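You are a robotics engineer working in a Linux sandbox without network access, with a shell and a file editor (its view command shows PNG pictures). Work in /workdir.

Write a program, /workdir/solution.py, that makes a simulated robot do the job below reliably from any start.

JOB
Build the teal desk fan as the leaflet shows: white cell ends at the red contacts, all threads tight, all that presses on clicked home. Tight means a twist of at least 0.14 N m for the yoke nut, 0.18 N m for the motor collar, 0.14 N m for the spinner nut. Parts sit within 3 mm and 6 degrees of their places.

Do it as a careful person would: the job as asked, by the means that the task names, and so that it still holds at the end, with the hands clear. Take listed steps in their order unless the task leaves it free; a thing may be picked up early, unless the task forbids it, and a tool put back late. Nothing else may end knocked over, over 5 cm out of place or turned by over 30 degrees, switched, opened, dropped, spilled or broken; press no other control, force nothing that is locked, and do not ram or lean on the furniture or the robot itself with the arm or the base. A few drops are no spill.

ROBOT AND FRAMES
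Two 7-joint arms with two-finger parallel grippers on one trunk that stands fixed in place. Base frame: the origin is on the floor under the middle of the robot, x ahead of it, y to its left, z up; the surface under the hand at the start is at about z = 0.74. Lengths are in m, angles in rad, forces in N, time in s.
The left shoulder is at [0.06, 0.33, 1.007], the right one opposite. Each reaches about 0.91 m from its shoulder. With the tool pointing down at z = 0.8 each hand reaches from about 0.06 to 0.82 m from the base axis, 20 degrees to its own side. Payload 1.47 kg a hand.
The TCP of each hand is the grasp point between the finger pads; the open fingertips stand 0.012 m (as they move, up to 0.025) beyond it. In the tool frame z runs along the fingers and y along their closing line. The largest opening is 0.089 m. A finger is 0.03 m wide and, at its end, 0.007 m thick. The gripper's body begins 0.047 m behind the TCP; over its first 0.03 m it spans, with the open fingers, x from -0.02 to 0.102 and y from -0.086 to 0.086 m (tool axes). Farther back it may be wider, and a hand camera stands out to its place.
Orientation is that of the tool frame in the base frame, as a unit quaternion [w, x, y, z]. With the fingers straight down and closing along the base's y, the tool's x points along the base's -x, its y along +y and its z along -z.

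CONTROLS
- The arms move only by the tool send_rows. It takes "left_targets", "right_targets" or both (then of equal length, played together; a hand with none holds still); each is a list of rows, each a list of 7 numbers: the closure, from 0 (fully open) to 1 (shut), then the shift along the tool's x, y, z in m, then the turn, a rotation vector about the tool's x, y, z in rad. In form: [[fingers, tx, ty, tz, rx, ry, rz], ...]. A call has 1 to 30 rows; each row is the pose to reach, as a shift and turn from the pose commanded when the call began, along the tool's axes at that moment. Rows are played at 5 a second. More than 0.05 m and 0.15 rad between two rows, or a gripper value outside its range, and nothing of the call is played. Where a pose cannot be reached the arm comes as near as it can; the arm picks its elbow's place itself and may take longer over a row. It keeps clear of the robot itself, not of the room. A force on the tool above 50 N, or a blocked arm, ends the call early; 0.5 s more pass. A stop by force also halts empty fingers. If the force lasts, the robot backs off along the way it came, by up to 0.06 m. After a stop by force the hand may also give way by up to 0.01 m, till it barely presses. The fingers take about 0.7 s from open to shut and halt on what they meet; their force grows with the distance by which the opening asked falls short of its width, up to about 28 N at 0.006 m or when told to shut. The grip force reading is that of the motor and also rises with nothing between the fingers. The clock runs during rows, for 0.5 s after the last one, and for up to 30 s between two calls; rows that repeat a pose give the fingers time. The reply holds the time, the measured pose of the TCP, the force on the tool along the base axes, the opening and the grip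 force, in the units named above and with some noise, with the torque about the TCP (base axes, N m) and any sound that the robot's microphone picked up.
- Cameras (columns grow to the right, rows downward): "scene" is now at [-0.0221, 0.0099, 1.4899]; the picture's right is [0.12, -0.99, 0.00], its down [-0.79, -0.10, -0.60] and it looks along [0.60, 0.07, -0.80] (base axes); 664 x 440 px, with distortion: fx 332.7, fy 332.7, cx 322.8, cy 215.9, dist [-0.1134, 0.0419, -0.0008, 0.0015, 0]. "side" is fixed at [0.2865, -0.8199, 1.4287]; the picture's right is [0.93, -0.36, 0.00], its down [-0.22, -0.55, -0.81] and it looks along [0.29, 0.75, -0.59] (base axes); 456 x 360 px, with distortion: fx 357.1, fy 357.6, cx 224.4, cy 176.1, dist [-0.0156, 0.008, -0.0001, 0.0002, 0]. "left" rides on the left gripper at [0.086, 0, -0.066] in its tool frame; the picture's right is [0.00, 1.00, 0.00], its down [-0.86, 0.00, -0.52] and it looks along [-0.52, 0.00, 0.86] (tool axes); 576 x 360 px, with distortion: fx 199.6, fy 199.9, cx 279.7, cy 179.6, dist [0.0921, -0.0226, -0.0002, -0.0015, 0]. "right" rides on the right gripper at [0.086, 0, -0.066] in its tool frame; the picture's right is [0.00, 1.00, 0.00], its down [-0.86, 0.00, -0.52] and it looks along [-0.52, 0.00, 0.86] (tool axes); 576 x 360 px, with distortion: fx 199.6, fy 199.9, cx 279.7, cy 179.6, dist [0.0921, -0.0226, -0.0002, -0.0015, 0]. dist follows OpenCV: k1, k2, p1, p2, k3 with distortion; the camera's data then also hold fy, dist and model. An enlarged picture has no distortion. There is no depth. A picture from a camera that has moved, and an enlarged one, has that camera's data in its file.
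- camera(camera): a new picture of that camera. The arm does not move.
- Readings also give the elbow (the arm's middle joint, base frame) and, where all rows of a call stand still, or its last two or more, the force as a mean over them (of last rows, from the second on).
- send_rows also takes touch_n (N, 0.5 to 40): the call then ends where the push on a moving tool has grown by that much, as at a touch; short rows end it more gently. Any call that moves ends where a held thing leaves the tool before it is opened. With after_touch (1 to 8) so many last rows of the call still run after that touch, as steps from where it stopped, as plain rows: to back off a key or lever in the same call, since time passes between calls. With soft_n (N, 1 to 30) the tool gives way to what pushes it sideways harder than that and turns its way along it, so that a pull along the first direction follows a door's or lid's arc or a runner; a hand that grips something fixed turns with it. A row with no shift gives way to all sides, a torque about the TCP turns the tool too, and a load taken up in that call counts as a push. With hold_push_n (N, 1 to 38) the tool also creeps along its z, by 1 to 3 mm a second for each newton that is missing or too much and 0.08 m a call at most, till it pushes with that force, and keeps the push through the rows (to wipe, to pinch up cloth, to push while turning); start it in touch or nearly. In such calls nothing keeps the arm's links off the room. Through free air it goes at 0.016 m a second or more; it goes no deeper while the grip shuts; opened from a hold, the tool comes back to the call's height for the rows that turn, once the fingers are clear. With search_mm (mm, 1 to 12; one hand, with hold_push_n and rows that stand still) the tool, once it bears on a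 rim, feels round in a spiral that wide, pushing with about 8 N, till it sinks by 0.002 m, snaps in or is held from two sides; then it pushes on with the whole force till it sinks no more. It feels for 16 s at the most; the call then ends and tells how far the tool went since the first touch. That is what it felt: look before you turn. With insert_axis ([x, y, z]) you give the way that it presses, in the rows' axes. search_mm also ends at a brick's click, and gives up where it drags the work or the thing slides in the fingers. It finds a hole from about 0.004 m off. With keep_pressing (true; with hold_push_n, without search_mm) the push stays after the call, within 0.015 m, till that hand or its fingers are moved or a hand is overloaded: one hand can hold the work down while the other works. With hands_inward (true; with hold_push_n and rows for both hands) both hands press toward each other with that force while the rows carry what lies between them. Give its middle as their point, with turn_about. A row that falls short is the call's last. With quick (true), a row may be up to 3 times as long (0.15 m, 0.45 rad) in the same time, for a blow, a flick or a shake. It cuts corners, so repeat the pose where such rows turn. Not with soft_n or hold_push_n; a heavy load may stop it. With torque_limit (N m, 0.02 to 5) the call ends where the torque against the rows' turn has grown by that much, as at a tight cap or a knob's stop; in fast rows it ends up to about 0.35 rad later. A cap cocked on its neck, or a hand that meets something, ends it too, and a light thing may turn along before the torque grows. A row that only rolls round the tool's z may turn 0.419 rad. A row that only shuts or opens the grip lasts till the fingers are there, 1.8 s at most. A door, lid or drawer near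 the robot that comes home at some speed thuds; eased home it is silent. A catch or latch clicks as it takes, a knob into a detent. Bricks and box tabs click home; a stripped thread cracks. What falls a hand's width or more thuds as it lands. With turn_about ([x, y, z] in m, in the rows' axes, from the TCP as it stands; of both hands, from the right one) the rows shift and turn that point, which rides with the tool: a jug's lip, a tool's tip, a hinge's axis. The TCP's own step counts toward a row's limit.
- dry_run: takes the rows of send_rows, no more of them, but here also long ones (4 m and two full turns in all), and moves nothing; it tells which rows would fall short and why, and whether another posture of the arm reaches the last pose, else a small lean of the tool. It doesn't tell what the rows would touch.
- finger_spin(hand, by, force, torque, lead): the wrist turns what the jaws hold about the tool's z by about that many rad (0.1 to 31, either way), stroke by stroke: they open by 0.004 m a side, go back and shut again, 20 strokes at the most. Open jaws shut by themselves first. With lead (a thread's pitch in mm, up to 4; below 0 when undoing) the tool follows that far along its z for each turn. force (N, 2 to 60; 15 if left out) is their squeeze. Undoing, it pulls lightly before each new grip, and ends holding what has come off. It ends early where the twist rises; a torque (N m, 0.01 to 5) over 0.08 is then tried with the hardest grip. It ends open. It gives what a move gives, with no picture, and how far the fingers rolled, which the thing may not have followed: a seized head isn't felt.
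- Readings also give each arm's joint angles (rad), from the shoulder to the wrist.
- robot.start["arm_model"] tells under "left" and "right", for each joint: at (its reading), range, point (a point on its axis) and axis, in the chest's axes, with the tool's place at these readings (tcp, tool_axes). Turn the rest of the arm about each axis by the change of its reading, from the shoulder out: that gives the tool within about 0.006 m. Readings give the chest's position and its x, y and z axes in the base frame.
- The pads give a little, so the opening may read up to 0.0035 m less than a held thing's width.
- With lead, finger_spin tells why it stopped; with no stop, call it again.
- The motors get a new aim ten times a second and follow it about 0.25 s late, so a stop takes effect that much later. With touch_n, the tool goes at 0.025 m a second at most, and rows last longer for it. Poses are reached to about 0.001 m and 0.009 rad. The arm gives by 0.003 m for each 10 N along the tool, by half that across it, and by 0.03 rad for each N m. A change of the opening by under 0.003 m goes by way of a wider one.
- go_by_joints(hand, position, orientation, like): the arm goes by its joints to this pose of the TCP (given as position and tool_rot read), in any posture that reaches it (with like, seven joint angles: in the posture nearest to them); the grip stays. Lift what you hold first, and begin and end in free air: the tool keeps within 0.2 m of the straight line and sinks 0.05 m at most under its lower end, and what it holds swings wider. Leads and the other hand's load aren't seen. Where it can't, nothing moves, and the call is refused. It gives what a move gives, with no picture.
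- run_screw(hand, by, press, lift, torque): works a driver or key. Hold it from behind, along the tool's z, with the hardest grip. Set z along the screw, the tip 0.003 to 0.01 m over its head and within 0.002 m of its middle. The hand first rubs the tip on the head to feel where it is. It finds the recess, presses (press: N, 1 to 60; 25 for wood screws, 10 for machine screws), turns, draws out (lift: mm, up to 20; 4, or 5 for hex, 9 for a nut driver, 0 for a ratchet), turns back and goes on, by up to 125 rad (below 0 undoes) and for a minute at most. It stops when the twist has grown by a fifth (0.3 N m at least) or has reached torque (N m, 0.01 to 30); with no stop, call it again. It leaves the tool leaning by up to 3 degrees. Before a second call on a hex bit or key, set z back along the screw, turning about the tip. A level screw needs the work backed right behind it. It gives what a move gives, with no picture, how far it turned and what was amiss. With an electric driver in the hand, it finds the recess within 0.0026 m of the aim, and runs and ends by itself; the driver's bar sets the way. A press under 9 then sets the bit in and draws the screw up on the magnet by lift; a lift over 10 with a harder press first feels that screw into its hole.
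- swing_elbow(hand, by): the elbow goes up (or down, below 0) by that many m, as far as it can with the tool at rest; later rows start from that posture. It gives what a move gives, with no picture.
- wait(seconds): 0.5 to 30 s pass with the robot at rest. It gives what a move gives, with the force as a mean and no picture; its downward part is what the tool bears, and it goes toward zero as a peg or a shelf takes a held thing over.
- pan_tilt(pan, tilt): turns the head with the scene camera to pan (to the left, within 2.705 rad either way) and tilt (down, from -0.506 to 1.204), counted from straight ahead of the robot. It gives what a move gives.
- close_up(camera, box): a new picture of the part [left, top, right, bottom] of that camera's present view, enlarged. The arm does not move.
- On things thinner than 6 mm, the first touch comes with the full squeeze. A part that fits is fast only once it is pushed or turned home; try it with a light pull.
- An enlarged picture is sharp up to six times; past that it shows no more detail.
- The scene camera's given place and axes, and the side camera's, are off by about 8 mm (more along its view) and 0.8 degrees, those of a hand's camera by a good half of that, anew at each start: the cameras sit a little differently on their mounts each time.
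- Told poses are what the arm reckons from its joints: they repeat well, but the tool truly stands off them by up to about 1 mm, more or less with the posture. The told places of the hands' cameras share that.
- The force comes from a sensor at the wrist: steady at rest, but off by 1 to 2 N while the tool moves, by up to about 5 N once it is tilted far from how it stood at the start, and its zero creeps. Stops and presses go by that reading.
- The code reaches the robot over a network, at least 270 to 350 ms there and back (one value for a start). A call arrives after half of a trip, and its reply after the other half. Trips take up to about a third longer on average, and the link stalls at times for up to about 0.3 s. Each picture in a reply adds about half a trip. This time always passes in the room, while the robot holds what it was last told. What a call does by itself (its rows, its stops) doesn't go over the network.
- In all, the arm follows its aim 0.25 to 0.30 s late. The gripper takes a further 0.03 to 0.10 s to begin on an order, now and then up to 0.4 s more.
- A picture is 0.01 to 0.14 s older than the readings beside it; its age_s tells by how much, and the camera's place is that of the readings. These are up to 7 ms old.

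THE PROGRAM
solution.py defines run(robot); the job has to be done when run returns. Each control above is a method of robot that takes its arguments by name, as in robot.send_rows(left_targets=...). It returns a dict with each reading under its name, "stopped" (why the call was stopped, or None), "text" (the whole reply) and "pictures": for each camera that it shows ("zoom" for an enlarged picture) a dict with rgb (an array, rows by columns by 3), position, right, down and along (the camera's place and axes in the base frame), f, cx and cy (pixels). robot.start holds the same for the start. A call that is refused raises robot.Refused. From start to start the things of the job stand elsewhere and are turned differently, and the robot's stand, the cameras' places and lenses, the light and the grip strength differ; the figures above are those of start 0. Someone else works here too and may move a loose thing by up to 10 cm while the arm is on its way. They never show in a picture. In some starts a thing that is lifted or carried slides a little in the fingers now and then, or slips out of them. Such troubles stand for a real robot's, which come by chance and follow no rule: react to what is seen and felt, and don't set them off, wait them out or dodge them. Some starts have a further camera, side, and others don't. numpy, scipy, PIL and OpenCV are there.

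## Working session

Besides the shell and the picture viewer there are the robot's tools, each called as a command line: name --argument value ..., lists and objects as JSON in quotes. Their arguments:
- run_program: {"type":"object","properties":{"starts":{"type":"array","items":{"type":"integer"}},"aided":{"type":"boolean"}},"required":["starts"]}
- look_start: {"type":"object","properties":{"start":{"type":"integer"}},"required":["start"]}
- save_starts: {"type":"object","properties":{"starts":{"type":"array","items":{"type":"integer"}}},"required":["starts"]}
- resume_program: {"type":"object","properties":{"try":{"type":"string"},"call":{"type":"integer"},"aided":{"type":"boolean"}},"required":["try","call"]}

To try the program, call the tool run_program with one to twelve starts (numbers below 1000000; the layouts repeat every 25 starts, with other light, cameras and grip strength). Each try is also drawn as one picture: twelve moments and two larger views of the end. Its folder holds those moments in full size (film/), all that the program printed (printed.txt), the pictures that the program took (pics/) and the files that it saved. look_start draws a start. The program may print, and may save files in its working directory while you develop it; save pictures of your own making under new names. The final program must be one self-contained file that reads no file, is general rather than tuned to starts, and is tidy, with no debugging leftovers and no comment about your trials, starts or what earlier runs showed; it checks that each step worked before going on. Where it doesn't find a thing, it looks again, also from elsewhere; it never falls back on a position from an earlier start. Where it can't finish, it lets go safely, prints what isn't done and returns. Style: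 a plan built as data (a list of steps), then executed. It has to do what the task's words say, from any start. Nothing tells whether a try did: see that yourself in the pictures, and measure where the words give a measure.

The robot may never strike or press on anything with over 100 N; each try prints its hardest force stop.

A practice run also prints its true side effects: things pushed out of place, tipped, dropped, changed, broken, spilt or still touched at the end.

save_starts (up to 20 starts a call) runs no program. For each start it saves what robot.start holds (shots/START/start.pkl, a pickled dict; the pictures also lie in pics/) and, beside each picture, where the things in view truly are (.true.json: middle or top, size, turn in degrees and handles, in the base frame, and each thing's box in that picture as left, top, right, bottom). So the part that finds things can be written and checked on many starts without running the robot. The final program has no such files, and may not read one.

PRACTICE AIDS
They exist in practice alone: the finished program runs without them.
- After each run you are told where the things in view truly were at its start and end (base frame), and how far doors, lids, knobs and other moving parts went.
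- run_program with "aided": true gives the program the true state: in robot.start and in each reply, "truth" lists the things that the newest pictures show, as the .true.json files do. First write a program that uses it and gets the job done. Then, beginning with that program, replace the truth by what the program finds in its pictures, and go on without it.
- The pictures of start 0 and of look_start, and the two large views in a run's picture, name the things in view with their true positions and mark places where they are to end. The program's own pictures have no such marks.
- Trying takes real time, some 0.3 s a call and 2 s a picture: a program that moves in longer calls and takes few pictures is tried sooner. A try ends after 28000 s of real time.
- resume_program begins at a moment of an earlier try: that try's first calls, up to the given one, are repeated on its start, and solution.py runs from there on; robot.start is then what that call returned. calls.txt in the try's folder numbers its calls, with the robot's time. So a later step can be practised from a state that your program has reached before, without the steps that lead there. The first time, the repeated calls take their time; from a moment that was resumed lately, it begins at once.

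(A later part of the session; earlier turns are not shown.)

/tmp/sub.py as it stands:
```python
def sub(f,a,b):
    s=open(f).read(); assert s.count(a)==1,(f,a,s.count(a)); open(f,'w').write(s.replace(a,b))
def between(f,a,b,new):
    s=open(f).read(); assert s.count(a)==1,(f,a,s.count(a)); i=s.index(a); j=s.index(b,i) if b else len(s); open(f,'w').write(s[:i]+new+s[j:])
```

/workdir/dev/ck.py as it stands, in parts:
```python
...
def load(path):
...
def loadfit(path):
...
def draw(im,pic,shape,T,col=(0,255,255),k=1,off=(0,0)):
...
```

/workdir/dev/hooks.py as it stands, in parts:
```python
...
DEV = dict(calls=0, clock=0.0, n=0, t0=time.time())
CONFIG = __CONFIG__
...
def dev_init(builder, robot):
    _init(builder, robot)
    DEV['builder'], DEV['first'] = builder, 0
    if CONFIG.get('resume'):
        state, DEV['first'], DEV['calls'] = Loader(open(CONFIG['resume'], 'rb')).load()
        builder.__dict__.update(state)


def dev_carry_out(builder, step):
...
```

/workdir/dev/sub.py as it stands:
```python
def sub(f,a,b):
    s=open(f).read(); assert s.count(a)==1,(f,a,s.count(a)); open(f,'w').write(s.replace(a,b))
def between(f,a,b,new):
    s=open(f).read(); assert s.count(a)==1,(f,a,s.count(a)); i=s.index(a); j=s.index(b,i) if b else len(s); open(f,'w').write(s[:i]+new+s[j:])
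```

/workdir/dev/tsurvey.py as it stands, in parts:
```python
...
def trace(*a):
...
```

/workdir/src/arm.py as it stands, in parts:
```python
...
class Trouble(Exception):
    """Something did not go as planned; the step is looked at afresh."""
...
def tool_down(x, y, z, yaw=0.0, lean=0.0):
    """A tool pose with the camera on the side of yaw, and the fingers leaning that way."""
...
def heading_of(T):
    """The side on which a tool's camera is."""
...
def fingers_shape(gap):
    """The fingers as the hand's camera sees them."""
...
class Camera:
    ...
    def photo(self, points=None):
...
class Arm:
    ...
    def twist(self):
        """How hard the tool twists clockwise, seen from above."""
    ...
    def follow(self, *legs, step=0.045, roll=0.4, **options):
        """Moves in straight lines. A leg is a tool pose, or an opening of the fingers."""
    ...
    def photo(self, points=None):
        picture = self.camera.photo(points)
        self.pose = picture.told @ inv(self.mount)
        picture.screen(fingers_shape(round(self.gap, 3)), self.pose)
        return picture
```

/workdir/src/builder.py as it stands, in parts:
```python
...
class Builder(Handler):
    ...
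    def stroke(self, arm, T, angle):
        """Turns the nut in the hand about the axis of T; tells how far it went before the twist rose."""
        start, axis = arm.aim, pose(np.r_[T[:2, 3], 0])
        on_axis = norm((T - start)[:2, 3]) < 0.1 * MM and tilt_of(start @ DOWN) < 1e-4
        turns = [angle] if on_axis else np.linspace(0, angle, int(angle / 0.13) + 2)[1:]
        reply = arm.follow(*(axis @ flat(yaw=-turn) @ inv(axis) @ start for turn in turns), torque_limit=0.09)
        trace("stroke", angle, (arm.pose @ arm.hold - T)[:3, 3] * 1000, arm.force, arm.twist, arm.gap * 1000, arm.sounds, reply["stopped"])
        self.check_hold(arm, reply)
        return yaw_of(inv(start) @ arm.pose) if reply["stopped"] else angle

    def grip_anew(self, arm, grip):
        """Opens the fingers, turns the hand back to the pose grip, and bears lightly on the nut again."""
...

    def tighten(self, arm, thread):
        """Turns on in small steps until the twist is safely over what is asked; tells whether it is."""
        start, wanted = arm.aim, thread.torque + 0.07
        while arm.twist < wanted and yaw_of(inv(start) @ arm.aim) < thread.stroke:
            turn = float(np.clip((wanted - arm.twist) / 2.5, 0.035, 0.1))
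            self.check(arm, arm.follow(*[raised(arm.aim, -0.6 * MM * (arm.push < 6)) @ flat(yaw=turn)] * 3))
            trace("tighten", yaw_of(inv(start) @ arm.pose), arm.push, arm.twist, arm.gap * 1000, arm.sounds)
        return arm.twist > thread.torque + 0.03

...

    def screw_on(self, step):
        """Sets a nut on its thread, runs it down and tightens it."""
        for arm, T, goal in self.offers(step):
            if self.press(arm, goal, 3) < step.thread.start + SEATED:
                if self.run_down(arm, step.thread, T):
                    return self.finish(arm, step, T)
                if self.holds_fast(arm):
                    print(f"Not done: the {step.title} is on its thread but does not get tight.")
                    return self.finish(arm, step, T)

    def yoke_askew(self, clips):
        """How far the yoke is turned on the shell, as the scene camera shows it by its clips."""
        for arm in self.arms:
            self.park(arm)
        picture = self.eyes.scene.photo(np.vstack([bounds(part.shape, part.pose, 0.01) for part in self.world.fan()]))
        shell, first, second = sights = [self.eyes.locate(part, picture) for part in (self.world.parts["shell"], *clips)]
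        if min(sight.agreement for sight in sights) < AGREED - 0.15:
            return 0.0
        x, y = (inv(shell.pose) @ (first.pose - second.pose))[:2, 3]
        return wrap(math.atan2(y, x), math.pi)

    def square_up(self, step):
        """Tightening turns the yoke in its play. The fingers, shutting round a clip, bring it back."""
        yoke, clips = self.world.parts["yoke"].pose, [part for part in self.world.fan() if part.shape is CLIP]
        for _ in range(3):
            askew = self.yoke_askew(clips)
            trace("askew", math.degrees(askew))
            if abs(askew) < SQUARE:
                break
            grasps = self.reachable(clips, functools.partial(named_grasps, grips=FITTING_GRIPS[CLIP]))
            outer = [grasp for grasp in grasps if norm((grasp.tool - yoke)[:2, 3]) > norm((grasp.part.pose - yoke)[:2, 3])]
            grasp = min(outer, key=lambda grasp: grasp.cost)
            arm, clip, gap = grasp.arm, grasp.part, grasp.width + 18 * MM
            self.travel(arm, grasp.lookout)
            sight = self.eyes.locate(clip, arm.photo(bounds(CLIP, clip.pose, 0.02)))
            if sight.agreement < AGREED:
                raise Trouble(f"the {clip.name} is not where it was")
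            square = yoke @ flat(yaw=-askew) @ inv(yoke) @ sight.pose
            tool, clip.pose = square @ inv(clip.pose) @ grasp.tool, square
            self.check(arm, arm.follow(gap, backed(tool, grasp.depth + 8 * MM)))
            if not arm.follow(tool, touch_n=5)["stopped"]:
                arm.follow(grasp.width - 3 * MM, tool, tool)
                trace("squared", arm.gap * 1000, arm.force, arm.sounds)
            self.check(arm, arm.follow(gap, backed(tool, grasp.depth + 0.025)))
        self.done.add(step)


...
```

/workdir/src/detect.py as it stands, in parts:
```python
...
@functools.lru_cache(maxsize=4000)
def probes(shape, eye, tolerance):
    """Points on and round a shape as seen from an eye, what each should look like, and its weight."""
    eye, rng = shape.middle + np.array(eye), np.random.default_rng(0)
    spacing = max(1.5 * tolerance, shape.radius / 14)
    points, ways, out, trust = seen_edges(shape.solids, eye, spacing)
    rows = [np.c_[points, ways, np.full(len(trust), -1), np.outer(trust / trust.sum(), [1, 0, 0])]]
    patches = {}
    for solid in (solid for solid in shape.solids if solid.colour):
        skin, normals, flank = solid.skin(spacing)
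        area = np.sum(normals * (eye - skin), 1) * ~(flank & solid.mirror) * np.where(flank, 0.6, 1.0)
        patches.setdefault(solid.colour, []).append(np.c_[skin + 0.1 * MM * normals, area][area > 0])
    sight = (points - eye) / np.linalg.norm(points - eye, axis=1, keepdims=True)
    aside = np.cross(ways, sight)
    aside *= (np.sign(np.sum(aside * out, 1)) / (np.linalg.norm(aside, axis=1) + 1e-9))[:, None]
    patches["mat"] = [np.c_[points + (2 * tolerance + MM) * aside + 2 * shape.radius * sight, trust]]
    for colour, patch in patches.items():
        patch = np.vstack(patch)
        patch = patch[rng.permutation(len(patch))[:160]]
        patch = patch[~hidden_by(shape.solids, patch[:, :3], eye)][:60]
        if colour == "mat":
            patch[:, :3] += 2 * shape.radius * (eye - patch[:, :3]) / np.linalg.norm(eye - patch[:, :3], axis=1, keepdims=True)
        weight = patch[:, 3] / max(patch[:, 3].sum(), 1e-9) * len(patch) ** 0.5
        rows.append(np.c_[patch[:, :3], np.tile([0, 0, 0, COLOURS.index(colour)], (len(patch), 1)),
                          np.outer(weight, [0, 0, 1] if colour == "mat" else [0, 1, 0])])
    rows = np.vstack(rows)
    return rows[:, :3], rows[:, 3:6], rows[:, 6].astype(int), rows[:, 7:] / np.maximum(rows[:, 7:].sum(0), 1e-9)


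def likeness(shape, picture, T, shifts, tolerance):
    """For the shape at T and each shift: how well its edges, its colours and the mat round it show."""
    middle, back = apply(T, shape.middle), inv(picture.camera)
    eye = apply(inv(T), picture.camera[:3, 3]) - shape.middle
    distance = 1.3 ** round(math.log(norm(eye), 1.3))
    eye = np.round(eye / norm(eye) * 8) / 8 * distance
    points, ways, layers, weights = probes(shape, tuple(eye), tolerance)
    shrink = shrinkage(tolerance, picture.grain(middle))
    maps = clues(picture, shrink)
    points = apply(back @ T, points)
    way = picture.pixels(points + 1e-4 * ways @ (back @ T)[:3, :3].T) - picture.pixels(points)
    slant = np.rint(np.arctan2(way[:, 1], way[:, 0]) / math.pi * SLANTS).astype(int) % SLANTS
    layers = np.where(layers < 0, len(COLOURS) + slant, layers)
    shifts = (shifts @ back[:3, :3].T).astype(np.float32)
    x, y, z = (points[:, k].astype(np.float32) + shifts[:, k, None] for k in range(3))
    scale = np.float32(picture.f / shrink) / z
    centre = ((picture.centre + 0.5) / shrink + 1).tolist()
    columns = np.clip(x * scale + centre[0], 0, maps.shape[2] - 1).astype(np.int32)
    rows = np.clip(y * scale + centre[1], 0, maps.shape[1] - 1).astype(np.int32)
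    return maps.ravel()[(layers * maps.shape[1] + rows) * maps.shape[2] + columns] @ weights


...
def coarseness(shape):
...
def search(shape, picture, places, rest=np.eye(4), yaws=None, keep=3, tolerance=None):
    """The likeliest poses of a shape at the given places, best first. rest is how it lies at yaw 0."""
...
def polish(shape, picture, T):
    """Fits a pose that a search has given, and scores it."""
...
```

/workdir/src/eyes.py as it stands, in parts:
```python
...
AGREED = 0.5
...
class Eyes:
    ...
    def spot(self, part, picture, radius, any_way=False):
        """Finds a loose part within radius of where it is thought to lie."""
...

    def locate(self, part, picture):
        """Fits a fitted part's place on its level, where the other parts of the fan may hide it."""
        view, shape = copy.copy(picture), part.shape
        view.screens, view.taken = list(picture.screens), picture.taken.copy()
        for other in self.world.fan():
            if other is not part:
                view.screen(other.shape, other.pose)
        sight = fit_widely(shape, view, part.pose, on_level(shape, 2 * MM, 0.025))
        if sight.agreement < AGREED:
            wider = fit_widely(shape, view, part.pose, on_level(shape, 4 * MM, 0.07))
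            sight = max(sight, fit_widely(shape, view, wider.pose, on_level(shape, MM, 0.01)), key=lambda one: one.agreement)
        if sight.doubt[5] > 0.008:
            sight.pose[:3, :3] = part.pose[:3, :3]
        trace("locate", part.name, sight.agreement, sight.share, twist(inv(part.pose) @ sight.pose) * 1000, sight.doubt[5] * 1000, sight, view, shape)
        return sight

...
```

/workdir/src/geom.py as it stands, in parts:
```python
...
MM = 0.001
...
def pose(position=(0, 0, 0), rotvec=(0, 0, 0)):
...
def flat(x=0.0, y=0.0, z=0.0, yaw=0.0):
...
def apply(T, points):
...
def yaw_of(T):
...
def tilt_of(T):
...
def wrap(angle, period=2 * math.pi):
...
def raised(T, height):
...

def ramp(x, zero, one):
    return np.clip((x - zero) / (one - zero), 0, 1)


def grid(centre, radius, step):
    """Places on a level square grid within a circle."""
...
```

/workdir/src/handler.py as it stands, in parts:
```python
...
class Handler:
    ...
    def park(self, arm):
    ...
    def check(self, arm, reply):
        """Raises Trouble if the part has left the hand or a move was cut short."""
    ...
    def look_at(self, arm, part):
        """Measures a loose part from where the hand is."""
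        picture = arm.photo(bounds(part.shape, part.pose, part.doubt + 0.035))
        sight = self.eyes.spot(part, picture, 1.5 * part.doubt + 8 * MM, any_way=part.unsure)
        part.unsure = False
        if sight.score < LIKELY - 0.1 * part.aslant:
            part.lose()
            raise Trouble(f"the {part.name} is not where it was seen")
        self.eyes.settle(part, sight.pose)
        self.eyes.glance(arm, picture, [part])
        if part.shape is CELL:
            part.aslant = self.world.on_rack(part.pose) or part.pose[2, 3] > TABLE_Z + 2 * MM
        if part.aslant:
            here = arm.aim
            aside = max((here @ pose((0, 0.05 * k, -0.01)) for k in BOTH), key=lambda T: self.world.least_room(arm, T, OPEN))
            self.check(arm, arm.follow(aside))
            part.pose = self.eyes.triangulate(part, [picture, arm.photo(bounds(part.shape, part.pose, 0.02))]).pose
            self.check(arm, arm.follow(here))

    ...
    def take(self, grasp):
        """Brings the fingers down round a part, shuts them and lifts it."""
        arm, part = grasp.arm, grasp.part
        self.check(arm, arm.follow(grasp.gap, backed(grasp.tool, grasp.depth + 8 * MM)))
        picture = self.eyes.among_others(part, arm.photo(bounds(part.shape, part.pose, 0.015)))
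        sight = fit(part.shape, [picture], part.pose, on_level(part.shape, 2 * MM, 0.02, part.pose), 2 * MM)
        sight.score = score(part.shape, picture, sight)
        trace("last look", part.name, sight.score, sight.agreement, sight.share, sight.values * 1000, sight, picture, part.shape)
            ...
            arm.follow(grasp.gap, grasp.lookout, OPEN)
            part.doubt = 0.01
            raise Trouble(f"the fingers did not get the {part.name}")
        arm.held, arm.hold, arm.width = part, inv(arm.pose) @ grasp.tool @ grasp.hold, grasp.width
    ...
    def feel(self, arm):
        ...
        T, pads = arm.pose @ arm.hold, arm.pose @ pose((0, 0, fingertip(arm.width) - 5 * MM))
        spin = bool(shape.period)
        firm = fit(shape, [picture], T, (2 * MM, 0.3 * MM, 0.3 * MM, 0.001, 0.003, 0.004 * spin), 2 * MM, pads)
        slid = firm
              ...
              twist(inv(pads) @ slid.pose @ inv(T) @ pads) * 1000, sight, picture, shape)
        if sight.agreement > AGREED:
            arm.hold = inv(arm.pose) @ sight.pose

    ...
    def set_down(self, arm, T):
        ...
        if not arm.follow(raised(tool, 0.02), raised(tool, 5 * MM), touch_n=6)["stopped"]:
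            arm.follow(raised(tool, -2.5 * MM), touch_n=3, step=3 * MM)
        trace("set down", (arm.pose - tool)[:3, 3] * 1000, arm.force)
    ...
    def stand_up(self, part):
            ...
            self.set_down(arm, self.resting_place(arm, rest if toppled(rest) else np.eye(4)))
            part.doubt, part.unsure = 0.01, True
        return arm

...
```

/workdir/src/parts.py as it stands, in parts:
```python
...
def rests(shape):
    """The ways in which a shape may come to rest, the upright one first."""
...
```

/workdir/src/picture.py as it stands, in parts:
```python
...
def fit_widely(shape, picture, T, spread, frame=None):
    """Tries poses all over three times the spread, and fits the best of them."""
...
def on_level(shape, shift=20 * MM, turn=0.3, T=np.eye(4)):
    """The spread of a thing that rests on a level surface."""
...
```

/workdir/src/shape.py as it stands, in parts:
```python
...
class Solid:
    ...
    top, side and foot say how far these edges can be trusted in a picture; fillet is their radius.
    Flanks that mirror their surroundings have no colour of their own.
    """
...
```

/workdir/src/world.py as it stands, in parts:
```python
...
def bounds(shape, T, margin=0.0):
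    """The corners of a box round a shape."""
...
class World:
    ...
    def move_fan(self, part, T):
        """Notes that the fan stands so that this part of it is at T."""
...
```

```bash
cd /workdir/src; PYTHONPATH=../dev python - <<'E'
from sub import sub,between
between('handler.py','''        spin = bool(shape.period)
''','''        if sight.agreement > AGREED:
            arm.hold''','''        spin, upright = 0.004 * bool(shape.period), flat(*pads[:3, 3], heading_of(pads))
        firm = fit(shape, [picture], T, (2 * MM, 0.6 * MM, 0.3 * MM, 0.001, 0.003, spin), 2 * MM, pads)
        sunk = fit_widely(shape, picture, raised(T, -3 * MM), (0.3 * MM, 0.6 * MM, 2.5 * MM, 0.001, 0.003, spin), upright)
        swung = fit_widely(shape, picture, raised(T, -2 * MM), (2 * MM, 0.6 * MM, 2 * MM, 0.002, 0.08, 2 * spin), pads)
        sight, _ = max(((firm, 0.0), (sunk, 0.12), (swung, 0.33)), key=lambda item: item[0].agreement - item[1])
        trace("held", part.name, "firm" if sight is firm else "SUNK" if sight is sunk else "SWUNG", firm.agreement, sunk.agreement,
              swung.agreement, twist(inv(pads) @ sight.pose @ inv(T) @ pads) * 1000, sight, picture, shape)
''')
sub('handler.py','''arm.follow(raised(tool, -2.5 * MM), touch_n=3, step=3 * MM)''','''arm.follow(raised(tool, -7 * MM), touch_n=3, step=3 * MM)''')
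sub('arm.py','''fingers_shape(round(self.gap, 3))''','''fingers_shape(round(self.gap + 2 * MM, 3))''')
sub('handler.py','''        sight = self.eyes.spot(part, picture, 1.5 * part.doubt + 8 * MM, any_way=part.unsure)
        part.unsure = False
''','''        radius = 1.5 * part.doubt + 8 * MM
        sight = self.eyes.spot(part, picture, radius)
        if part.unsure or sight.score < 0.75:
            other = self.eyes.spot(part, picture, radius + 8 * MM, any_way=True)
            sight = other if other.score > sight.score + (0.02 if part.unsure else 0.1) else sight
        part.unsure = False
''')
sub('handler.py','''            part.doubt = 0.01
            raise Trouble(f"the fingers did''','''            part.doubt, part.unsure = 0.01, True
            raise Trouble(f"the fingers did''')
between('builder.py','''    def tighten(self''','''    def screw_on(''','''    def tighten(self, arm, stroke, torque):
        """Turns on slowly until the twist reaches the torque; tells whether it does so within the stroke."""
        for _ in range(int(stroke / 0.84)):
            if arm.twist > torque - 0.02:
                return True
            on = raised(arm.aim, -1.5 * MM * (arm.push < 5)) @ flat(yaw=0.84)
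            reply = arm.follow(on, roll=0.035, torque_limit=torque - arm.twist)
            trace("tighten", torque, yaw_of(inv(on) @ arm.pose) + 0.84, arm.push, arm.twist, arm.gap * 1000, arm.sounds, reply["stopped"])
            if "torque" in str(reply["stopped"]):
                return True
            self.check(arm, reply)
        return False

    def run_down(self, arm, thread, T):
        """Turns a nut stroke by stroke, and gently where it is due to be down; tells whether it is tight.

        It aims well over the torque asked for, and less far over it if the fingers slip on the nut.
        """
        grip = tool_down(*T[:2, 3], arm.pose[2, 3], heading_of(arm.aim))
        left, margin = thread.turns * 2 * math.pi - 0.5, 0.065
        while left > -(thread.turns + 1) * math.pi:
            height, angle = arm.pose[2, 3], min(left, thread.stroke) if left > 0 else thread.stroke
            turned = self.stroke(arm, T, angle)
            left -= max(turned, 0.1)
            grip = raised(grip, arm.pose[2, 3] - height)
            self.grip_anew(arm, grip)
            if turned < angle or -0.11 < left <= 0:
                if self.tighten(arm, thread.stroke, thread.torque + margin):
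                    return True
                left, margin = left - thread.stroke, max(0.035, margin - 0.015)
                self.grip_anew(arm, grip)
        return False

''')
E
grep -n "askew\|locate" /workdir/runs/017_start5/log.txt | tail -12 | cut -c1-160; grep -B4 "askew" /workdir/runs/017_start7/log.txt /workdir/runs/017_start4/log.txt| cut -c20-160
```

```text
394:[556 933s] locate motor 0.88 0.42 [-0.25  1.2   0.    0.    0.   -0.  ] 23.75 #116
402:[567 950s] locate impeller 0.79 0.97 [ 0.12 -0.02  0.    0.    0.   -1.12] 2.28 #117
410:[579 967s] locate motor 0.84 0.09 [ 0.12 -1.12  0.    0.    0.   -0.  ] 24.96 #121
793:[989 1637s] locate spinner 0.78 0.88 [ 1.05 -0.98  0.    0.    0.    0.  ] 0.00 #122
797:[991 1640s] locate shell 0.37 0.60 [  -6.33    2.28    0.      0.      0.   -188.33] 2.65 #123
798:[991 1640s] locate clip1 0.28 0.84 [ -7.3  -15.33   0.     0.     0.    -0.  ] 8.38 #124
799:[991 1640s] locate clip2 0.35 0.88 [-6.01 -0.61  0.    0.    0.   -0.  ] 8.69 #125
800:[991 1640s] askew 0.00 
812:[1015 1676s] locate drum 0.83 0.37 [-1.17  1.41  0.    0.    0.   -0.  ] 14.60 #132
819:[1025 1692s] locate grille 0.89 1.00 [ 0.02 -0.07  0.    0.    0.   -0.  ] 0.00 #133
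827:[1037 1711s] locate grille 0.88 0.71 [-0.66  0.31  0.    0.    0.   -0.  ] 0.00 #137
835:[1048 1726s] locate cap 0.81 1.00 [ 0.37 -0.19  0.    0.    0.   -0.  ] 0.00 #138
tart7/log.txt-[824 1422s] === STEP 19 yoke square on the shell 
tart7/log.txt-[826 1424s] locate shell 0.60 0.58 [  -3.42   -0.5     0.      0.      0.   -192.09] 1.92 #140
tart7/log.txt-[826 1424s] locate clip1 0.32 0.87 [-7.95 -6.08  0.    0.    0.    0.  ] 8.56 #141
tart7/log.txt-[826 1424s] locate clip2 0.40 0.89 [-2.95  0.12  0.    0.    0.    0.  ] 8.25 #142
tart7/log.txt:[826 1424s] askew 0.00 

tart4/log.txt-[732 1233s] === STEP 19 yoke square on the shell 
tart4/log.txt-[734 1236s] locate shell 0.66 0.53 [  -3.71   -0.63    0.      0.      0.   -106.99] 2.81 #126
tart4/log.txt-[734 1236s] locate clip1 0.79 0.97 [   2.24  -13.33    0.      0.      0.   -145.34] 7.39 #127
tart4/log.txt-[734 1236s] locate clip2 0.74 1.00 [  -2.93  -11.77    0.      0.      0.   -153.4 ] 7.36 #128
tart4/log.txt:[734 1236s] askew -3.63 

tart4/log.txt-[739 1246s] squared 31.20 [-1.5 -1.   0.4] [] 
tart4/log.txt-[743 1251s] locate shell 0.57 0.53 [ -3.9   -0.67   0.     0.     0.   -99.97] 3.14 #130
tart4/log.txt-[743 1251s] locate clip1 0.58 0.96 [ 2.56 -4.43  0.    0.    0.   -0.  ] 9.88 #131
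tart4/log.txt-[743 1251s] locate clip2 0.73 1.00 [ 0.62 -2.29  0.    0.    0.    0.  ] 9.16 #132
tart4/log.txt:[743 1251s] askew 0.33 
```

```bash
cd /workdir/src; PYTHONPATH=../dev python - <<'E'
from sub import sub,between
sub('eyes.py','''    def locate(self, part, picture):
        """Fits a fitted part's place on its level, where the other parts of the fan may hide it."""
        view, shape = copy.copy(picture), part.shape
''','''    def locate(self, part, picture, start=None):
        """Fits a fitted part's place on its level, where the other parts of the fan may hide it."""
        view, shape, start = copy.copy(picture), part.shape, part.pose if start is None else start
''')
sub('eyes.py','''        sight = fit_widely(shape, view, part.pose, on_level(shape, 2 * MM, 0.025))
        if sight.agreement < AGREED:
            wider = fit_widely(shape, view, part.pose, on''','''        sight = fit_widely(shape, view, start, on_level(shape, 2 * MM, 0.025))
        if sight.agreement < AGREED:
            wider = fit_widely(shape, view, start, on''')
sub('eyes.py','''sight.pose[:3, :3] = part.pose[:3, :3]''','''sight.pose[:3, :3] = start[:3, :3]''')
between('builder.py','''    def yoke_askew(''','''    def square_up(''','''    def yoke_askew(self, clips):
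        """How far the yoke is turned on the shell, as the scene camera shows it by its clips."""
        shell, axis = self.world.parts["shell"], self.world.parts["yoke"].pose
        for arm in self.arms:
            self.park(arm)
        picture = self.eyes.scene.photo(np.vstack([bounds(part.shape, part.pose, 0.02) for part in self.world.fan()]))
        starts = (turned_about(axis, turn, shell.pose) for turn in np.arange(-0.75, 0.2, 0.15))
        seen = max((self.eyes.locate(shell, picture, T) for T in starts), key=lambda sight: sight.agreement)
        if seen.agreement < AGREED - 0.1:
            return 0.0
        self.world.move_fan(shell, turned_about(axis, yaw_of(inv(shell.pose) @ seen.pose), shell.pose))
        first, second = (self.eyes.locate(clip, picture, seen.pose @ inv(shell.pose) @ clip.pose) for clip in clips)
        x, y = (inv(seen.pose) @ (first.pose - second.pose))[:2, 3]
        return wrap(math.atan2(y, x), math.pi) if min(first.agreement, second.agreement) > AGREED - 0.1 else 0.0

''')
sub('builder.py','''            square = yoke @ flat(yaw=-askew) @ inv(yoke) @ sight.pose
''','''            square = turned_about(yoke, -askew, sight.pose)
''')
sub('builder.py','''        start, axis = arm.aim, pose(np.r_[T[:2, 3], 0])
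''','''        start = arm.aim
''')
sub('builder.py','''(axis @ flat(yaw=-turn) @ inv(axis) @ start for turn in turns)''','''(turned_about(T, -turn, start) for turn in turns)''')
sub('geom.py','''def ramp(''','''def turned_about(axis, angle, T):
    """The pose T, turned about the upright line through the origin of the pose axis."""
    return flat(*axis[:2, 3], 0, angle) @ flat(*-axis[:2, 3]) @ T


def ramp(''')
sub('../dev/hooks.py','''        builder.__dict__.update(state)
''','''        builder.__dict__.update(state)
        DEV['first'] = CONFIG.get('first', DEV['first'])
''')
E
cd ../dev; cat > /tmp/t.py <<'E'
import sys; sys.path.insert(0,'/workdir/dev')
from ck import *
import ck,time
for run,n in (('017_start5',123),('017_start7',140),('017_start4',126)):
    b=load(f'{run}/ck_19.pkl'); p,d=loadfit(f'{run}/fits/{n:03d}.pkl'); p.screens=[]; p.taken[:]=0
    b.park=lambda a:None; b.eyes.scene.photo=lambda x:p
    t=time.time()
    print(run,math.degrees(b.yoke_askew([x for x in b.world.fan() if x.shape is CLIP])),time.time()-t)
E
python /tmp/t.py
```

```text
locate shell 0.325 0.683 [   2.04   -5.31    0.      0.      0.   -560.63] 3.306
locate shell 0.419 0.643 [  -4.53   -2.79    0.      0.      0.   -402.25] 2.717
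locate shell 0.5 0.633 [  -5.7     0.62    0.      0.      0.   -341.72] 2.202
locate shell 0.511 0.633 [  -5.7     0.63    0.      0.      0.   -341.34] 2.245
locate shell 0.515 0.633 [  -5.69    0.6     0.      0.      0.   -341.78] 2.187
locate shell 0.388 0.622 [  -6.47    1.97    0.      0.      0.   -184.71] 2.493
locate shell 0.21 0.499 [  2.26  -0.36   0.     0.     0.   147.71] 4.11
locate clip1 0.75 1.0 [-0.83 -3.47  0.    0.    0.    0.  ] 9.495
locate clip2 0.756 0.79 [ 1.67 -4.78  0.    0.    0.   -0.  ] 12.384
017_start5 -2.564167930725011 4.392508506774902
locate shell 0.207 0.629 [ -10.44   -5.47    0.      0.      0.   -568.71] 4.767
locate shell 0.277 0.618 [  -7.46   -9.42    0.      0.      0.   -393.39] 3.575
locate shell 0.45 0.576 [  -2.67   -2.      0.      0.      0.   -225.61] 3.062
locate shell 0.596 0.584 [  -3.41   -0.52    0.      0.      0.   -192.2 ] 1.929
locate shell 0.602 0.584 [  -3.41   -0.51    0.      0.      0.   -191.8 ] 1.95
locate shell 0.602 0.584 [  -3.42   -0.51    0.      0.      0.   -191.98] 1.913
locate shell 0.313 0.509 [ -9.19   5.46   0.     0.     0.   -52.13] 4.009
locate clip1 0.612 1.0 [-1.83 -2.05  0.    0.    0.   -0.  ] 9.862
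locate clip2 0.691 0.953 [ 0.79 -3.97  0.    0.    0.   -0.  ] 10.894
017_start7 -2.783772028917116 4.400533437728882
locate shell 0.23 0.536 [ -10.61   12.43    0.      0.      0.   -559.96] 4.13
locate shell 0.261 0.618 [   0.52   -6.57    0.      0.      0.   -475.92] 3.263
locate shell 0.421 0.506 [  -0.06   -3.03    0.      0.      0.   -213.36] 3.454
locate shell 0.713 0.528 [  -3.44   -0.49    0.      0.      0.   -115.98] 1.936
locate shell 0.71 0.511 [  -3.39   -0.48    0.      0.      0.   -116.64] 2.028
locate shell 0.622 0.536 [  -3.79   -0.64    0.      0.      0.   -103.04] 2.882
locate shell 0.592 0.529 [ -3.93  -0.71   0.     0.     0.   -99.88] 2.826
locate clip1 0.725 0.957 [ 2.22 -4.14  0.    0.    0.   -0.  ] 9.768
locate clip2 0.76 1.0 [-1.95 -3.13  0.    0.    0.    0.  ] 8.861
017_start4 -3.0777034967875916 3.716047525405884
```

```bash
cd /workdir/dev; python build.py resume=017_start2/ck_99.pkl first=3 until=4
```

```text
(no output)
```

resume_program --try "017_start2" --call 189 --aided true

```text
start 2: the program ran to its end; ended at 418 s after 72 calls; force stops 0; side effects: none; picture: runs/019_start2/film.png
truly, at the start (base frame, m): desk fan base middle [0.476, 0.121, 0.75], turned 177.0 degrees; steel weight middle [0.904, -0.269, 0.75], turned -32.0 degrees; steel weight middle [0.815, -0.231, 0.75], turned 1.0 degrees; fan yoke middle [0.776, -0.274, 0.795], turned -90.0 degrees; fan drum middle [0.748, 0.27, 0.766], turned -89.0 degrees; fan motor middle [0.62, -0.197, 0.767], turned -104.0 degrees; desk fan impeller middle [0.506, 0.322, 0.749], turned 32.0 degrees; fan cell middle [0.601, -0.126, 0.749], turned -89.0 degrees; fan cell middle [0.518, -0.086, 0.755], turned -92.0 degrees; dial board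 middle [0.391, -0.004, 0.758], turned 13.0 degrees; base shell middle [0.712, 0.046, 0.765], turned -107.0 degrees; control knob middle [0.42, -0.074, 0.747], turned 136.0 degrees; control knob middle [0.547, -0.178, 0.747], turned -168.0 degrees; yoke nut middle [0.593, 0.057, 0.748], turned -106.0 degrees; pivot clip middle [0.516, 0.021, 0.747], turned 62.0 degrees; pivot clip middle [0.492, -0.313, 0.747], turned 8.0 degrees
truly, at the end (base frame, m): desk fan base middle [0.409, 0.029, 0.75], turned -90.0 degrees; steel weight middle [0.519, -0.443, 0.746], turned 170.0 degrees; steel weight middle [0.423, 0.08, 0.754], turned 90.0 degrees; fan yoke middle [0.646, -0.401, 0.795], turned -97.0 degrees; fan drum middle [0.748, 0.27, 0.766], turned -89.0 degrees; fan motor middle [0.62, -0.197, 0.767], turned -104.0 degrees; desk fan impeller middle [0.506, 0.322, 0.749], turned 32.0 degrees; fan cell middle [0.601, -0.126, 0.749], turned -89.0 degrees; fan cell middle [0.518, -0.086, 0.755], turned -92.0 degrees; dial board middle [0.53, 0.495, 0.758], turned 109.0 degrees; base shell middle [0.712, 0.046, 0.765], turned -107.0 degrees; control knob middle [0.42, -0.074, 0.747], turned 136.0 degrees; control knob middle [0.547, -0.178, 0.747], turned -168.0 degrees; yoke nut middle [0.593, 0.057, 0.748], turned -106.0 degrees; pivot clip middle [0.516, 0.021, 0.747], turned 62.0 degrees; pivot clip middle [0.492, -0.313, 0.747], turned 8.0 degrees
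weight: the fingers did not get the weight1
weight: the fingers did not get the weight1
weight: the fingers did not get the weight1
weight: the fingers did not get the weight1
weight: the fingers did not get the weight1
weight: the fingers did not get the weight1
weight: the fingers did not get the weight1
weight: the fingers did not get the weight1
Not done: weight, cell, cell, dial board, shell, knob, knob, yoke, yoke nut, drum, clip, clip, motor, motor collar, impeller, spinner nut, yoke square on the shell, grille, cap.
calls 261 real 303 cpu 5
```

```bash
cd /workdir/runs; grep -v "press\|candidate" 019_start2/log.txt | cut -c1-180 | head -70
```

```text
[189 0s] CHECKPOINT 3 call 189 real 218 
[189 0s] === STEP 3 weight 
[191 318s] spot weight1 0.61 #1
[191 318s] spot weight1 0.64 #2
[193 322s] last look weight1 0.62 0.49 1.00 [ 0.26 -0.14  0.    0.    0.    5.13] #3
[195 326s] shut weight1 20.00 12.00 [ 0.7 -0.5  1.9] None 
[196 328s] TROUBLE the fingers did not get the weight1 
[199 332s] spot weight1 0.61 #4
[199 332s] spot weight1 0.61 #5
[201 334s] last look weight1 0.62 0.45 1.00 [ 0.24 -0.12  0.    0.    0.    0.13] #6
[203 338s] shut weight1 64.00 64.00 [ 1.1 -1.4  0.6] None 
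[206 341s] held weight1 firm 0.53 0.61 0.67 [ 1.28 -1.69  0.04  0.41 -0.29 -5.41] #7
[208 344s] set down [0.4  0.45 0.17] [ 1.  -1.9  0.8] 
[213 351s] spot weight1 0.62 #8
[213 351s] spot weight1 0.62 #9
[213 351s] spot clip1 0.78 #10
[215 354s] last look weight1 0.60 0.42 1.00 [-1.25 -1.87  0.    0.    0.   -0.46] #11
[217 357s] shut weight1 20.00 12.00 [0.2 0.  0.7] None 
[218 360s] TROUBLE the fingers did not get the weight1 
[220 361s] spot weight1 0.64 #12
[220 361s] spot weight1 0.63 #13
[222 363s] last look weight1 0.60 0.43 1.00 [-0.59 -1.52  0.    0.    0.    0.36] #14
[224 366s] shut weight1 20.00 12.00 [-0.2  0.   0.6] None 
[225 369s] TROUBLE the fingers did not get the weight1 
[227 370s] spot weight1 0.62 #15
[227 370s] spot weight1 0.61 #16
[229 372s] last look weight1 0.60 0.42 1.00 [-0.76 -1.41  0.    0.    0.   -0.8 ] #17
[231 376s] shut weight1 20.00 12.00 [0.  0.  0.8] None 
[232 378s] TROUBLE the fingers did not get the weight1 
[234 379s] spot weight1 0.62 #18
[234 379s] spot weight1 0.62 #19
[236 382s] last look weight1 0.60 0.41 1.00 [-0.52 -1.01  0.    0.    0.   -3.27] #20
[238 385s] shut weight1 20.00 12.00 [ 0.6 -0.3  1.1] None 
[239 387s] TROUBLE the fingers did not get the weight1 
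[241 388s] spot weight1 0.63 #21
[241 388s] spot weight1 0.61 #22
[243 391s] last look weight1 0.59 0.42 1.00 [-0.6  -1.69  0.    0.    0.   -0.37] #23
[245 394s] shut weight1 20.00 12.00 [ 0.4 -0.1  0.7] None 
[246 396s] TROUBLE the fingers did not get the weight1 
[248 397s] spot weight1 0.63 #24
[248 397s] spot weight1 0.65 #25
[250 400s] last look weight1 0.59 0.46 1.00 [ 0.03 -0.33  0.    0.    0.    0.88] #26
[252 403s] shut weight1 20.00 12.00 [ 0.3 -0.4  0.9] None 
[253 406s] TROUBLE the fingers did not get the weight1 
[255 407s] spot weight1 0.64 #27
[255 407s] spot weight1 0.64 #28
[257 409s] last look weight1 0.60 0.44 1.00 [-0.4  -1.22  0.    0.    0.    1.31] #29
[259 413s] shut weight1 20.00 12.00 [0.3 0.1 0.6] None 
[260 415s] TROUBLE the fingers did not get the weight1 
[261 418s] CHECKPOINT 99 call 261 real 303 
```

```bash
cd /workdir/dev; cat > /tmp/t.py <<'E'
import sys; sys.path.insert(0,'/workdir/dev')
from ck import *
ims=[]
for n in (1,8,12):
    p,d=loadfit(f'019_start2/fits/{n:03d}.pkl')
    centre=np.r_[d['pose'][:2,3],TABLE_Z]
    im=p.rgb[...,::-1].astype(np.uint8).copy()
    for rest,col in zip(rests(WEIGHT),((0,255,255),(255,0,255))):
        Ts=search(WEIGHT,p,grid(centre,0.03,1.5*coarseness(WEIGHT)),rest,keep=2)
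        for T in Ts:
            s=polish(WEIGHT,p,T); print(n,tilt_of(T),s.score,s.agreement,s.share,likeness(WEIGHT,p,s.pose,np.zeros((1,3)),0.001),apply(s.pose,WEIGHT.middle)*1000)
        draw(im,p,WEIGHT,polish(WEIGHT,p,Ts[0]).pose,col)
    ims.append(cv2.resize(im,None,fx=500/im.shape[0],fy=500/im.shape[0]))
cv2.imwrite('/workdir/v/a.png',np.hstack(ims))
E
python /tmp/t.py
```

```text
1 0.0 0.6086295978807645 0.4848392257681577 1.0 [[0.54 0.97 0.73]] [ 539.04 -444.34  749.95]
1 0.0 0.4806160454759028 0.23090384111314344 1.0 [[0.53 0.97 0.65]] [ 541.92 -444.94  749.95]
1 1.5707963267948966 0.13813833008719298 0.9208816826069424 1.0 [[0.96 0.   1.  ]] [ 541.12 -448.06  746.05]
1 1.5707963267948966 0.44722309484186906 0.19084454090088826 1.0 [[0.36 0.97 0.71]] [ 532.25 -447.6   746.05]
8 0.0 0.6046083506079625 0.421372535488182 1.0 [[0.55 0.94 0.73]] [ 517.31 -445.7   749.95]
8 0.0 0.42184313328461165 0.18937452956911716 1.0 [[0.38 0.83 0.79]] [ 517.84 -447.37  749.95]
8 1.5707963267948966 0.13960807775597053 0.9444369287123385 1.0 [[0.97 0.   1.  ]] [ 520.92 -443.47  746.05]
8 1.5707963267948966 0.4957079447564135 0.17692154232305574 1.0 [[0.4  0.96 0.88]] [ 530.85 -441.06  746.05]
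12 0.0 0.6207840623165178 0.469531533347693 1.0 [[0.53 0.95 0.73]] [ 513.68 -445.69  749.95]
12 0.0 0.4359350675088514 0.19344777613818995 1.0 [[0.42 0.84 0.69]] [ 519.51 -449.08  749.95]
12 1.5707963267948966 0.13941453366321616 0.9524871215891976 1.0 [[0.94 0.   1.  ]] [ 517.66 -443.    746.05]
12 1.5707963267948966 0.5671248054236157 0.29432718199999586 1.0 [[0.53 0.97 0.85]] [ 513.97 -441.32  746.05]
```

View /workdir/v/a.png

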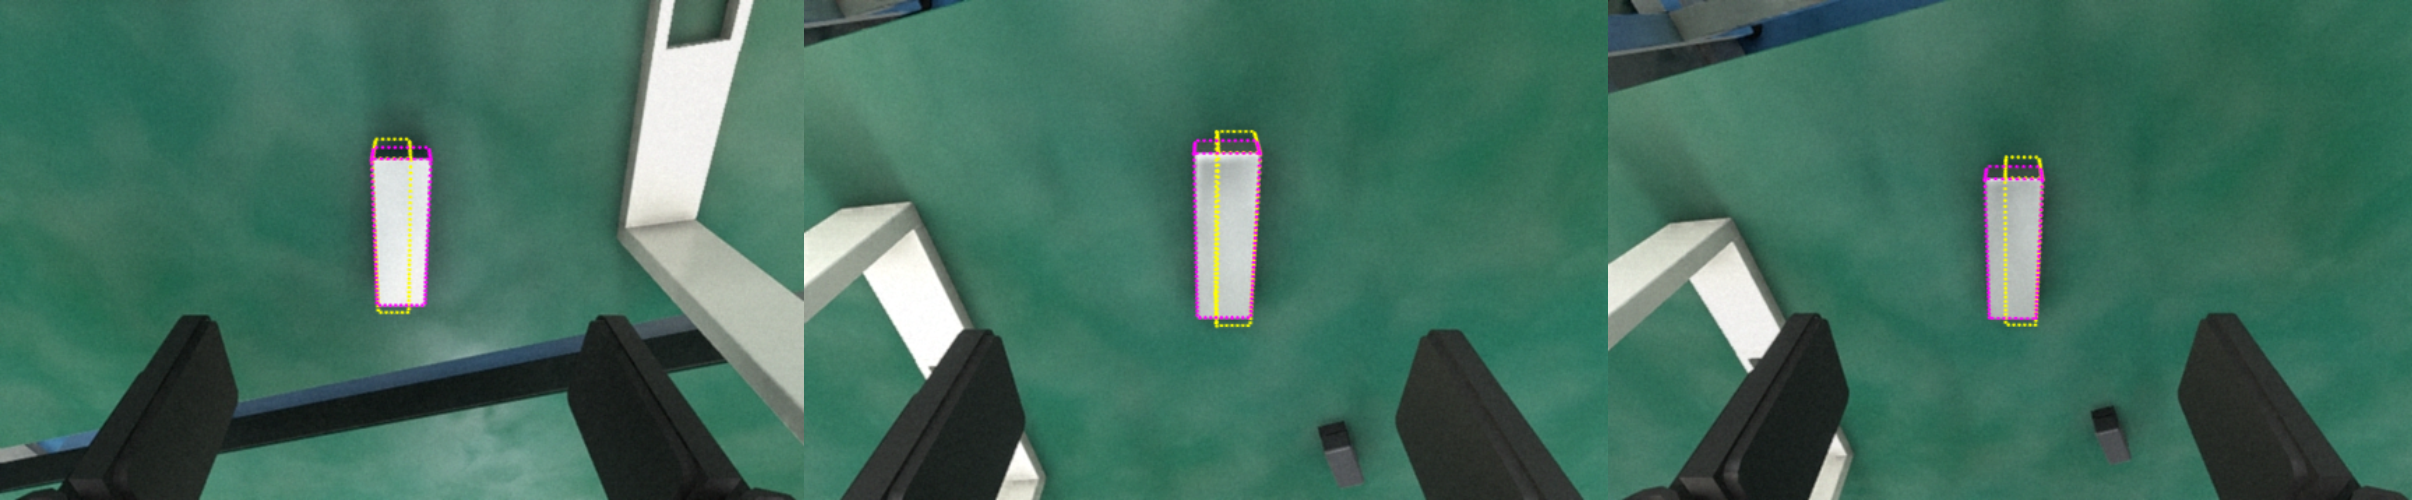

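```bash
cd /workdir/src; PYTHONPATH=../dev python - <<'E'
from sub import sub,between
sub('detect.py','def probes(shape, eye, tolerance):','def probes(shape, eye, up, tolerance):')
sub('detect.py','''* ~(flank & solid.mirror) *''','''* ~(solid.mirror & (normals @ up < 0.75)) *''')
sub('detect.py','probes(shape, tuple(eye), tolerance)','probes(shape, tuple(eye), tuple(T[2, :3].round(1)), tolerance)')
sub('shape.py','''    Flanks that mirror their surroundings have no colour of their own.''','''    Faces that mirror their surroundings show their colour only where they look upward.''')
E
cd ../dev; python /tmp/t.py | grep 1.57; python build.py resume=017_start2/ck_99.pkl first=3 until=4
```

```text
1 1.5707963267948966 0.9867764415063459 0.9210349832339606 1.0 [[0.96 1.   1.  ]] [ 541.1  -448.07  746.05]
1 1.5707963267948966 0.922180482693126 0.8124299785775374 1.0 [[0.88 0.98 1.  ]] [ 540.23 -452.14  746.05]
8 1.5707963267948966 0.9994340276246837 0.9471407261525132 1.0 [[0.96 1.   1.  ]] [ 520.91 -443.49  746.05]
8 1.5707963267948966 0.4485682628896224 0.19990171048329897 1.0 [[0.42 0.85 0.78]] [ 519.18 -443.01  746.05]
12 1.5707963267948966 0.9880832865640687 0.951274461660586 1.0 [[0.92 1.   1.  ]] [ 517.7  -442.92  746.05]
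12 1.5707963267948966 0.4903095856900789 0.23807899388809717 1.0 [[0.49 0.8  0.85]] [ 519.21 -443.62  746.05]
```

resume_program --try "017_start2" --call 189 --aided true

```text
start 2: the program ran to its end; ended at 444 s after 98 calls; force stops 0; side effects: none; picture: runs/020_start2/film.png
truly, at the start (base frame, m): desk fan base middle [0.476, 0.121, 0.75], turned 177.0 degrees; steel weight middle [0.904, -0.269, 0.75], turned -32.0 degrees; steel weight middle [0.815, -0.231, 0.75], turned 1.0 degrees; fan yoke middle [0.776, -0.274, 0.795], turned -90.0 degrees; fan drum middle [0.748, 0.27, 0.766], turned -89.0 degrees; fan motor middle [0.62, -0.197, 0.767], turned -104.0 degrees; desk fan impeller middle [0.506, 0.322, 0.749], turned 32.0 degrees; fan cell middle [0.601, -0.126, 0.749], turned -89.0 degrees; fan cell middle [0.518, -0.086, 0.755], turned -92.0 degrees; dial board middle [0.391, -0.004, 0.758], turned 13.0 degrees; base shell middle [0.712, 0.046, 0.765], turned -107.0 degrees; control knob middle [0.42, -0.074, 0.747], turned 136.0 degrees; control knob middle [0.547, -0.178, 0.747], turned -168.0 degrees; yoke nut middle [0.593, 0.057, 0.748], turned -106.0 degrees; pivot clip middle [0.516, 0.021, 0.747], turned 62.0 degrees; pivot clip middle [0.492, -0.313, 0.747], turned 8.0 degrees
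truly, at the end (base frame, m): desk fan base middle [0.409, 0.029, 0.75], turned -90.0 degrees; steel weight middle [0.422, -0.022, 0.754], turned 90.0 degrees; steel weight middle [0.423, 0.08, 0.754], turned 90.0 degrees; fan yoke middle [0.646, -0.401, 0.795], turned -97.0 degrees; fan drum middle [0.748, 0.27, 0.766], turned -89.0 degrees; fan motor middle [0.62, -0.197, 0.767], turned -104.0 degrees; desk fan impeller middle [0.506, 0.322, 0.749], turned 32.0 degrees; fan cell middle [0.601, -0.126, 0.749], turned -89.0 degrees; fan cell middle [0.518, -0.086, 0.755], turned -92.0 degrees; dial board middle [0.53, 0.495, 0.758], turned 109.0 degrees; base shell middle [0.712, 0.046, 0.765], turned -107.0 degrees; control knob middle [0.42, -0.074, 0.747], turned 136.0 degrees; control knob middle [0.547, -0.178, 0.747], turned -168.0 degrees; yoke nut middle [0.593, 0.057, 0.748], turned -106.0 degrees; pivot clip middle [0.516, 0.021, 0.747], turned 62.0 degrees; pivot clip middle [0.492, -0.313, 0.747], turned 8.0 degrees
Not done: cell, cell, dial board, shell, knob, knob, yoke, yoke nut, drum, clip, clip, motor, motor collar, impeller, spinner nut, yoke square on the shell, grille, cap.
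calls 287 real 120 cpu 5
```

```bash
cd /workdir/runs; grep -v "press\|candidate" 020_start2/log.txt | cut -c1-180 | head -70
```

```text
[189 0s] CHECKPOINT 3 call 189 real 1 
[189 0s] === STEP 3 weight 
[191 318s] spot weight1 0.63 #1
[191 318s] spot weight1 0.99 #2
[195 324s] spot weight1 0.99 #3
[197 326s] last look weight1 0.98 0.85 1.00 [-0.01 -0.6   0.    0.    0.    0.21] #4
[199 330s] shut weight1 64.00 64.00 [ 1.4 -1.3  0.7] None 
[202 332s] held weight1 firm 0.90 0.90 0.91 [-0.54  0.95 -0.1  -0.   -5.81 -1.27] #5
[204 336s] set down [-0.23  0.32  0.24] [ 1.  -1.5  0.8] 
[208 340s] spot weight1 0.98 #6
[210 343s] last look weight1 0.96 0.78 1.00 [-0.25 -0.27  0.    0.    0.   -0.07] #7
[212 346s] shut weight1 64.00 64.00 [ 0.7 -0.6  0.5] None 
[215 349s] held weight1 firm 0.80 0.83 0.92 [-0.89  0.92 -0.29  0.49  1.68 -5.63] #8
[217 352s] set down [0.48 0.49 0.07] [ 0.4 -0.9  0.3] 
[223 360s] spot weight1 0.99 #9
[226 365s] spot weight1 0.98 #10
[228 367s] last look weight1 0.96 0.81 1.00 [-0.14  0.11  0.    0.    0.    1.55] #11
[230 371s] shut weight1 64.00 64.02 [ 0.5 -0.7  0.9] None 
[233 373s] held weight1 firm 0.80 0.84 0.93 [-0.89  0.86 -0.27 -0.13  1.77  1.79] #12
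[235 377s] set down [ 0.35  0.03 -0.23] [ 0.3 -0.7  0.4] 
[241 385s] spot weight1 0.97 #13
[243 387s] last look weight1 0.91 0.66 1.00 [ 0.04 -0.43  0.    0.    0.    2.21] #14
[245 390s] shut weight1 64.00 64.04 [ 1.8 -2.8  1. ] None 
[248 394s] REFUSED [-0.24  0.11 -0.01  2.91 -0.01 -0.87 -0.  ] [-0.51  0.33  0.    1.87  0.47  1.33  0.74] 
[258 405s] held weight1 SUNK 0.61 0.80 0.92 [-0.29  0.92 -1.11 -0.41 -9.59 -0.2 ] #15
[260 409s] set down [ 0.01 -0.33 -1.02] [ 0.1 -0.3  2.1] 
[265 414s] spot weight1 0.99 #16
[265 414s] spot weight1 0.99 #17
[265 414s] spot clip1 0.81 #18
[267 417s] last look weight1 0.97 0.84 1.00 [-0.3   0.49  0.    0.    0.    0.44] #19
[269 420s] shut weight1 64.00 64.00 [-0.1  0.   3.3] None 
[273 426s] held weight1 firm 0.92 0.93 0.93 [-0.91  0.82 -0.17  0.02  3.45  1.04] #20
[274 426s] locate base 0.80 0.86 [-1.23 -0.03  0.    0.    0.   -1.15] 0.92 #21
[276 431s] lower [0.15 0.11 1.68] [ 0.3  0.1 -0.7] [] None 
[282 437s] height 0.08 
[286 441s] locate weight1 0.90 0.88 [0.2  0.07 0.   0.   0.   2.83] 1.32 #22
[286 441s] after weight1 [   51.6     13.93     4.      -0.      -0.   -3138.76] [] 
[286 441s] CHECKPOINT 4 call 286 real 119 
[287 444s] CHECKPOINT 99 call 287 real 120 
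```

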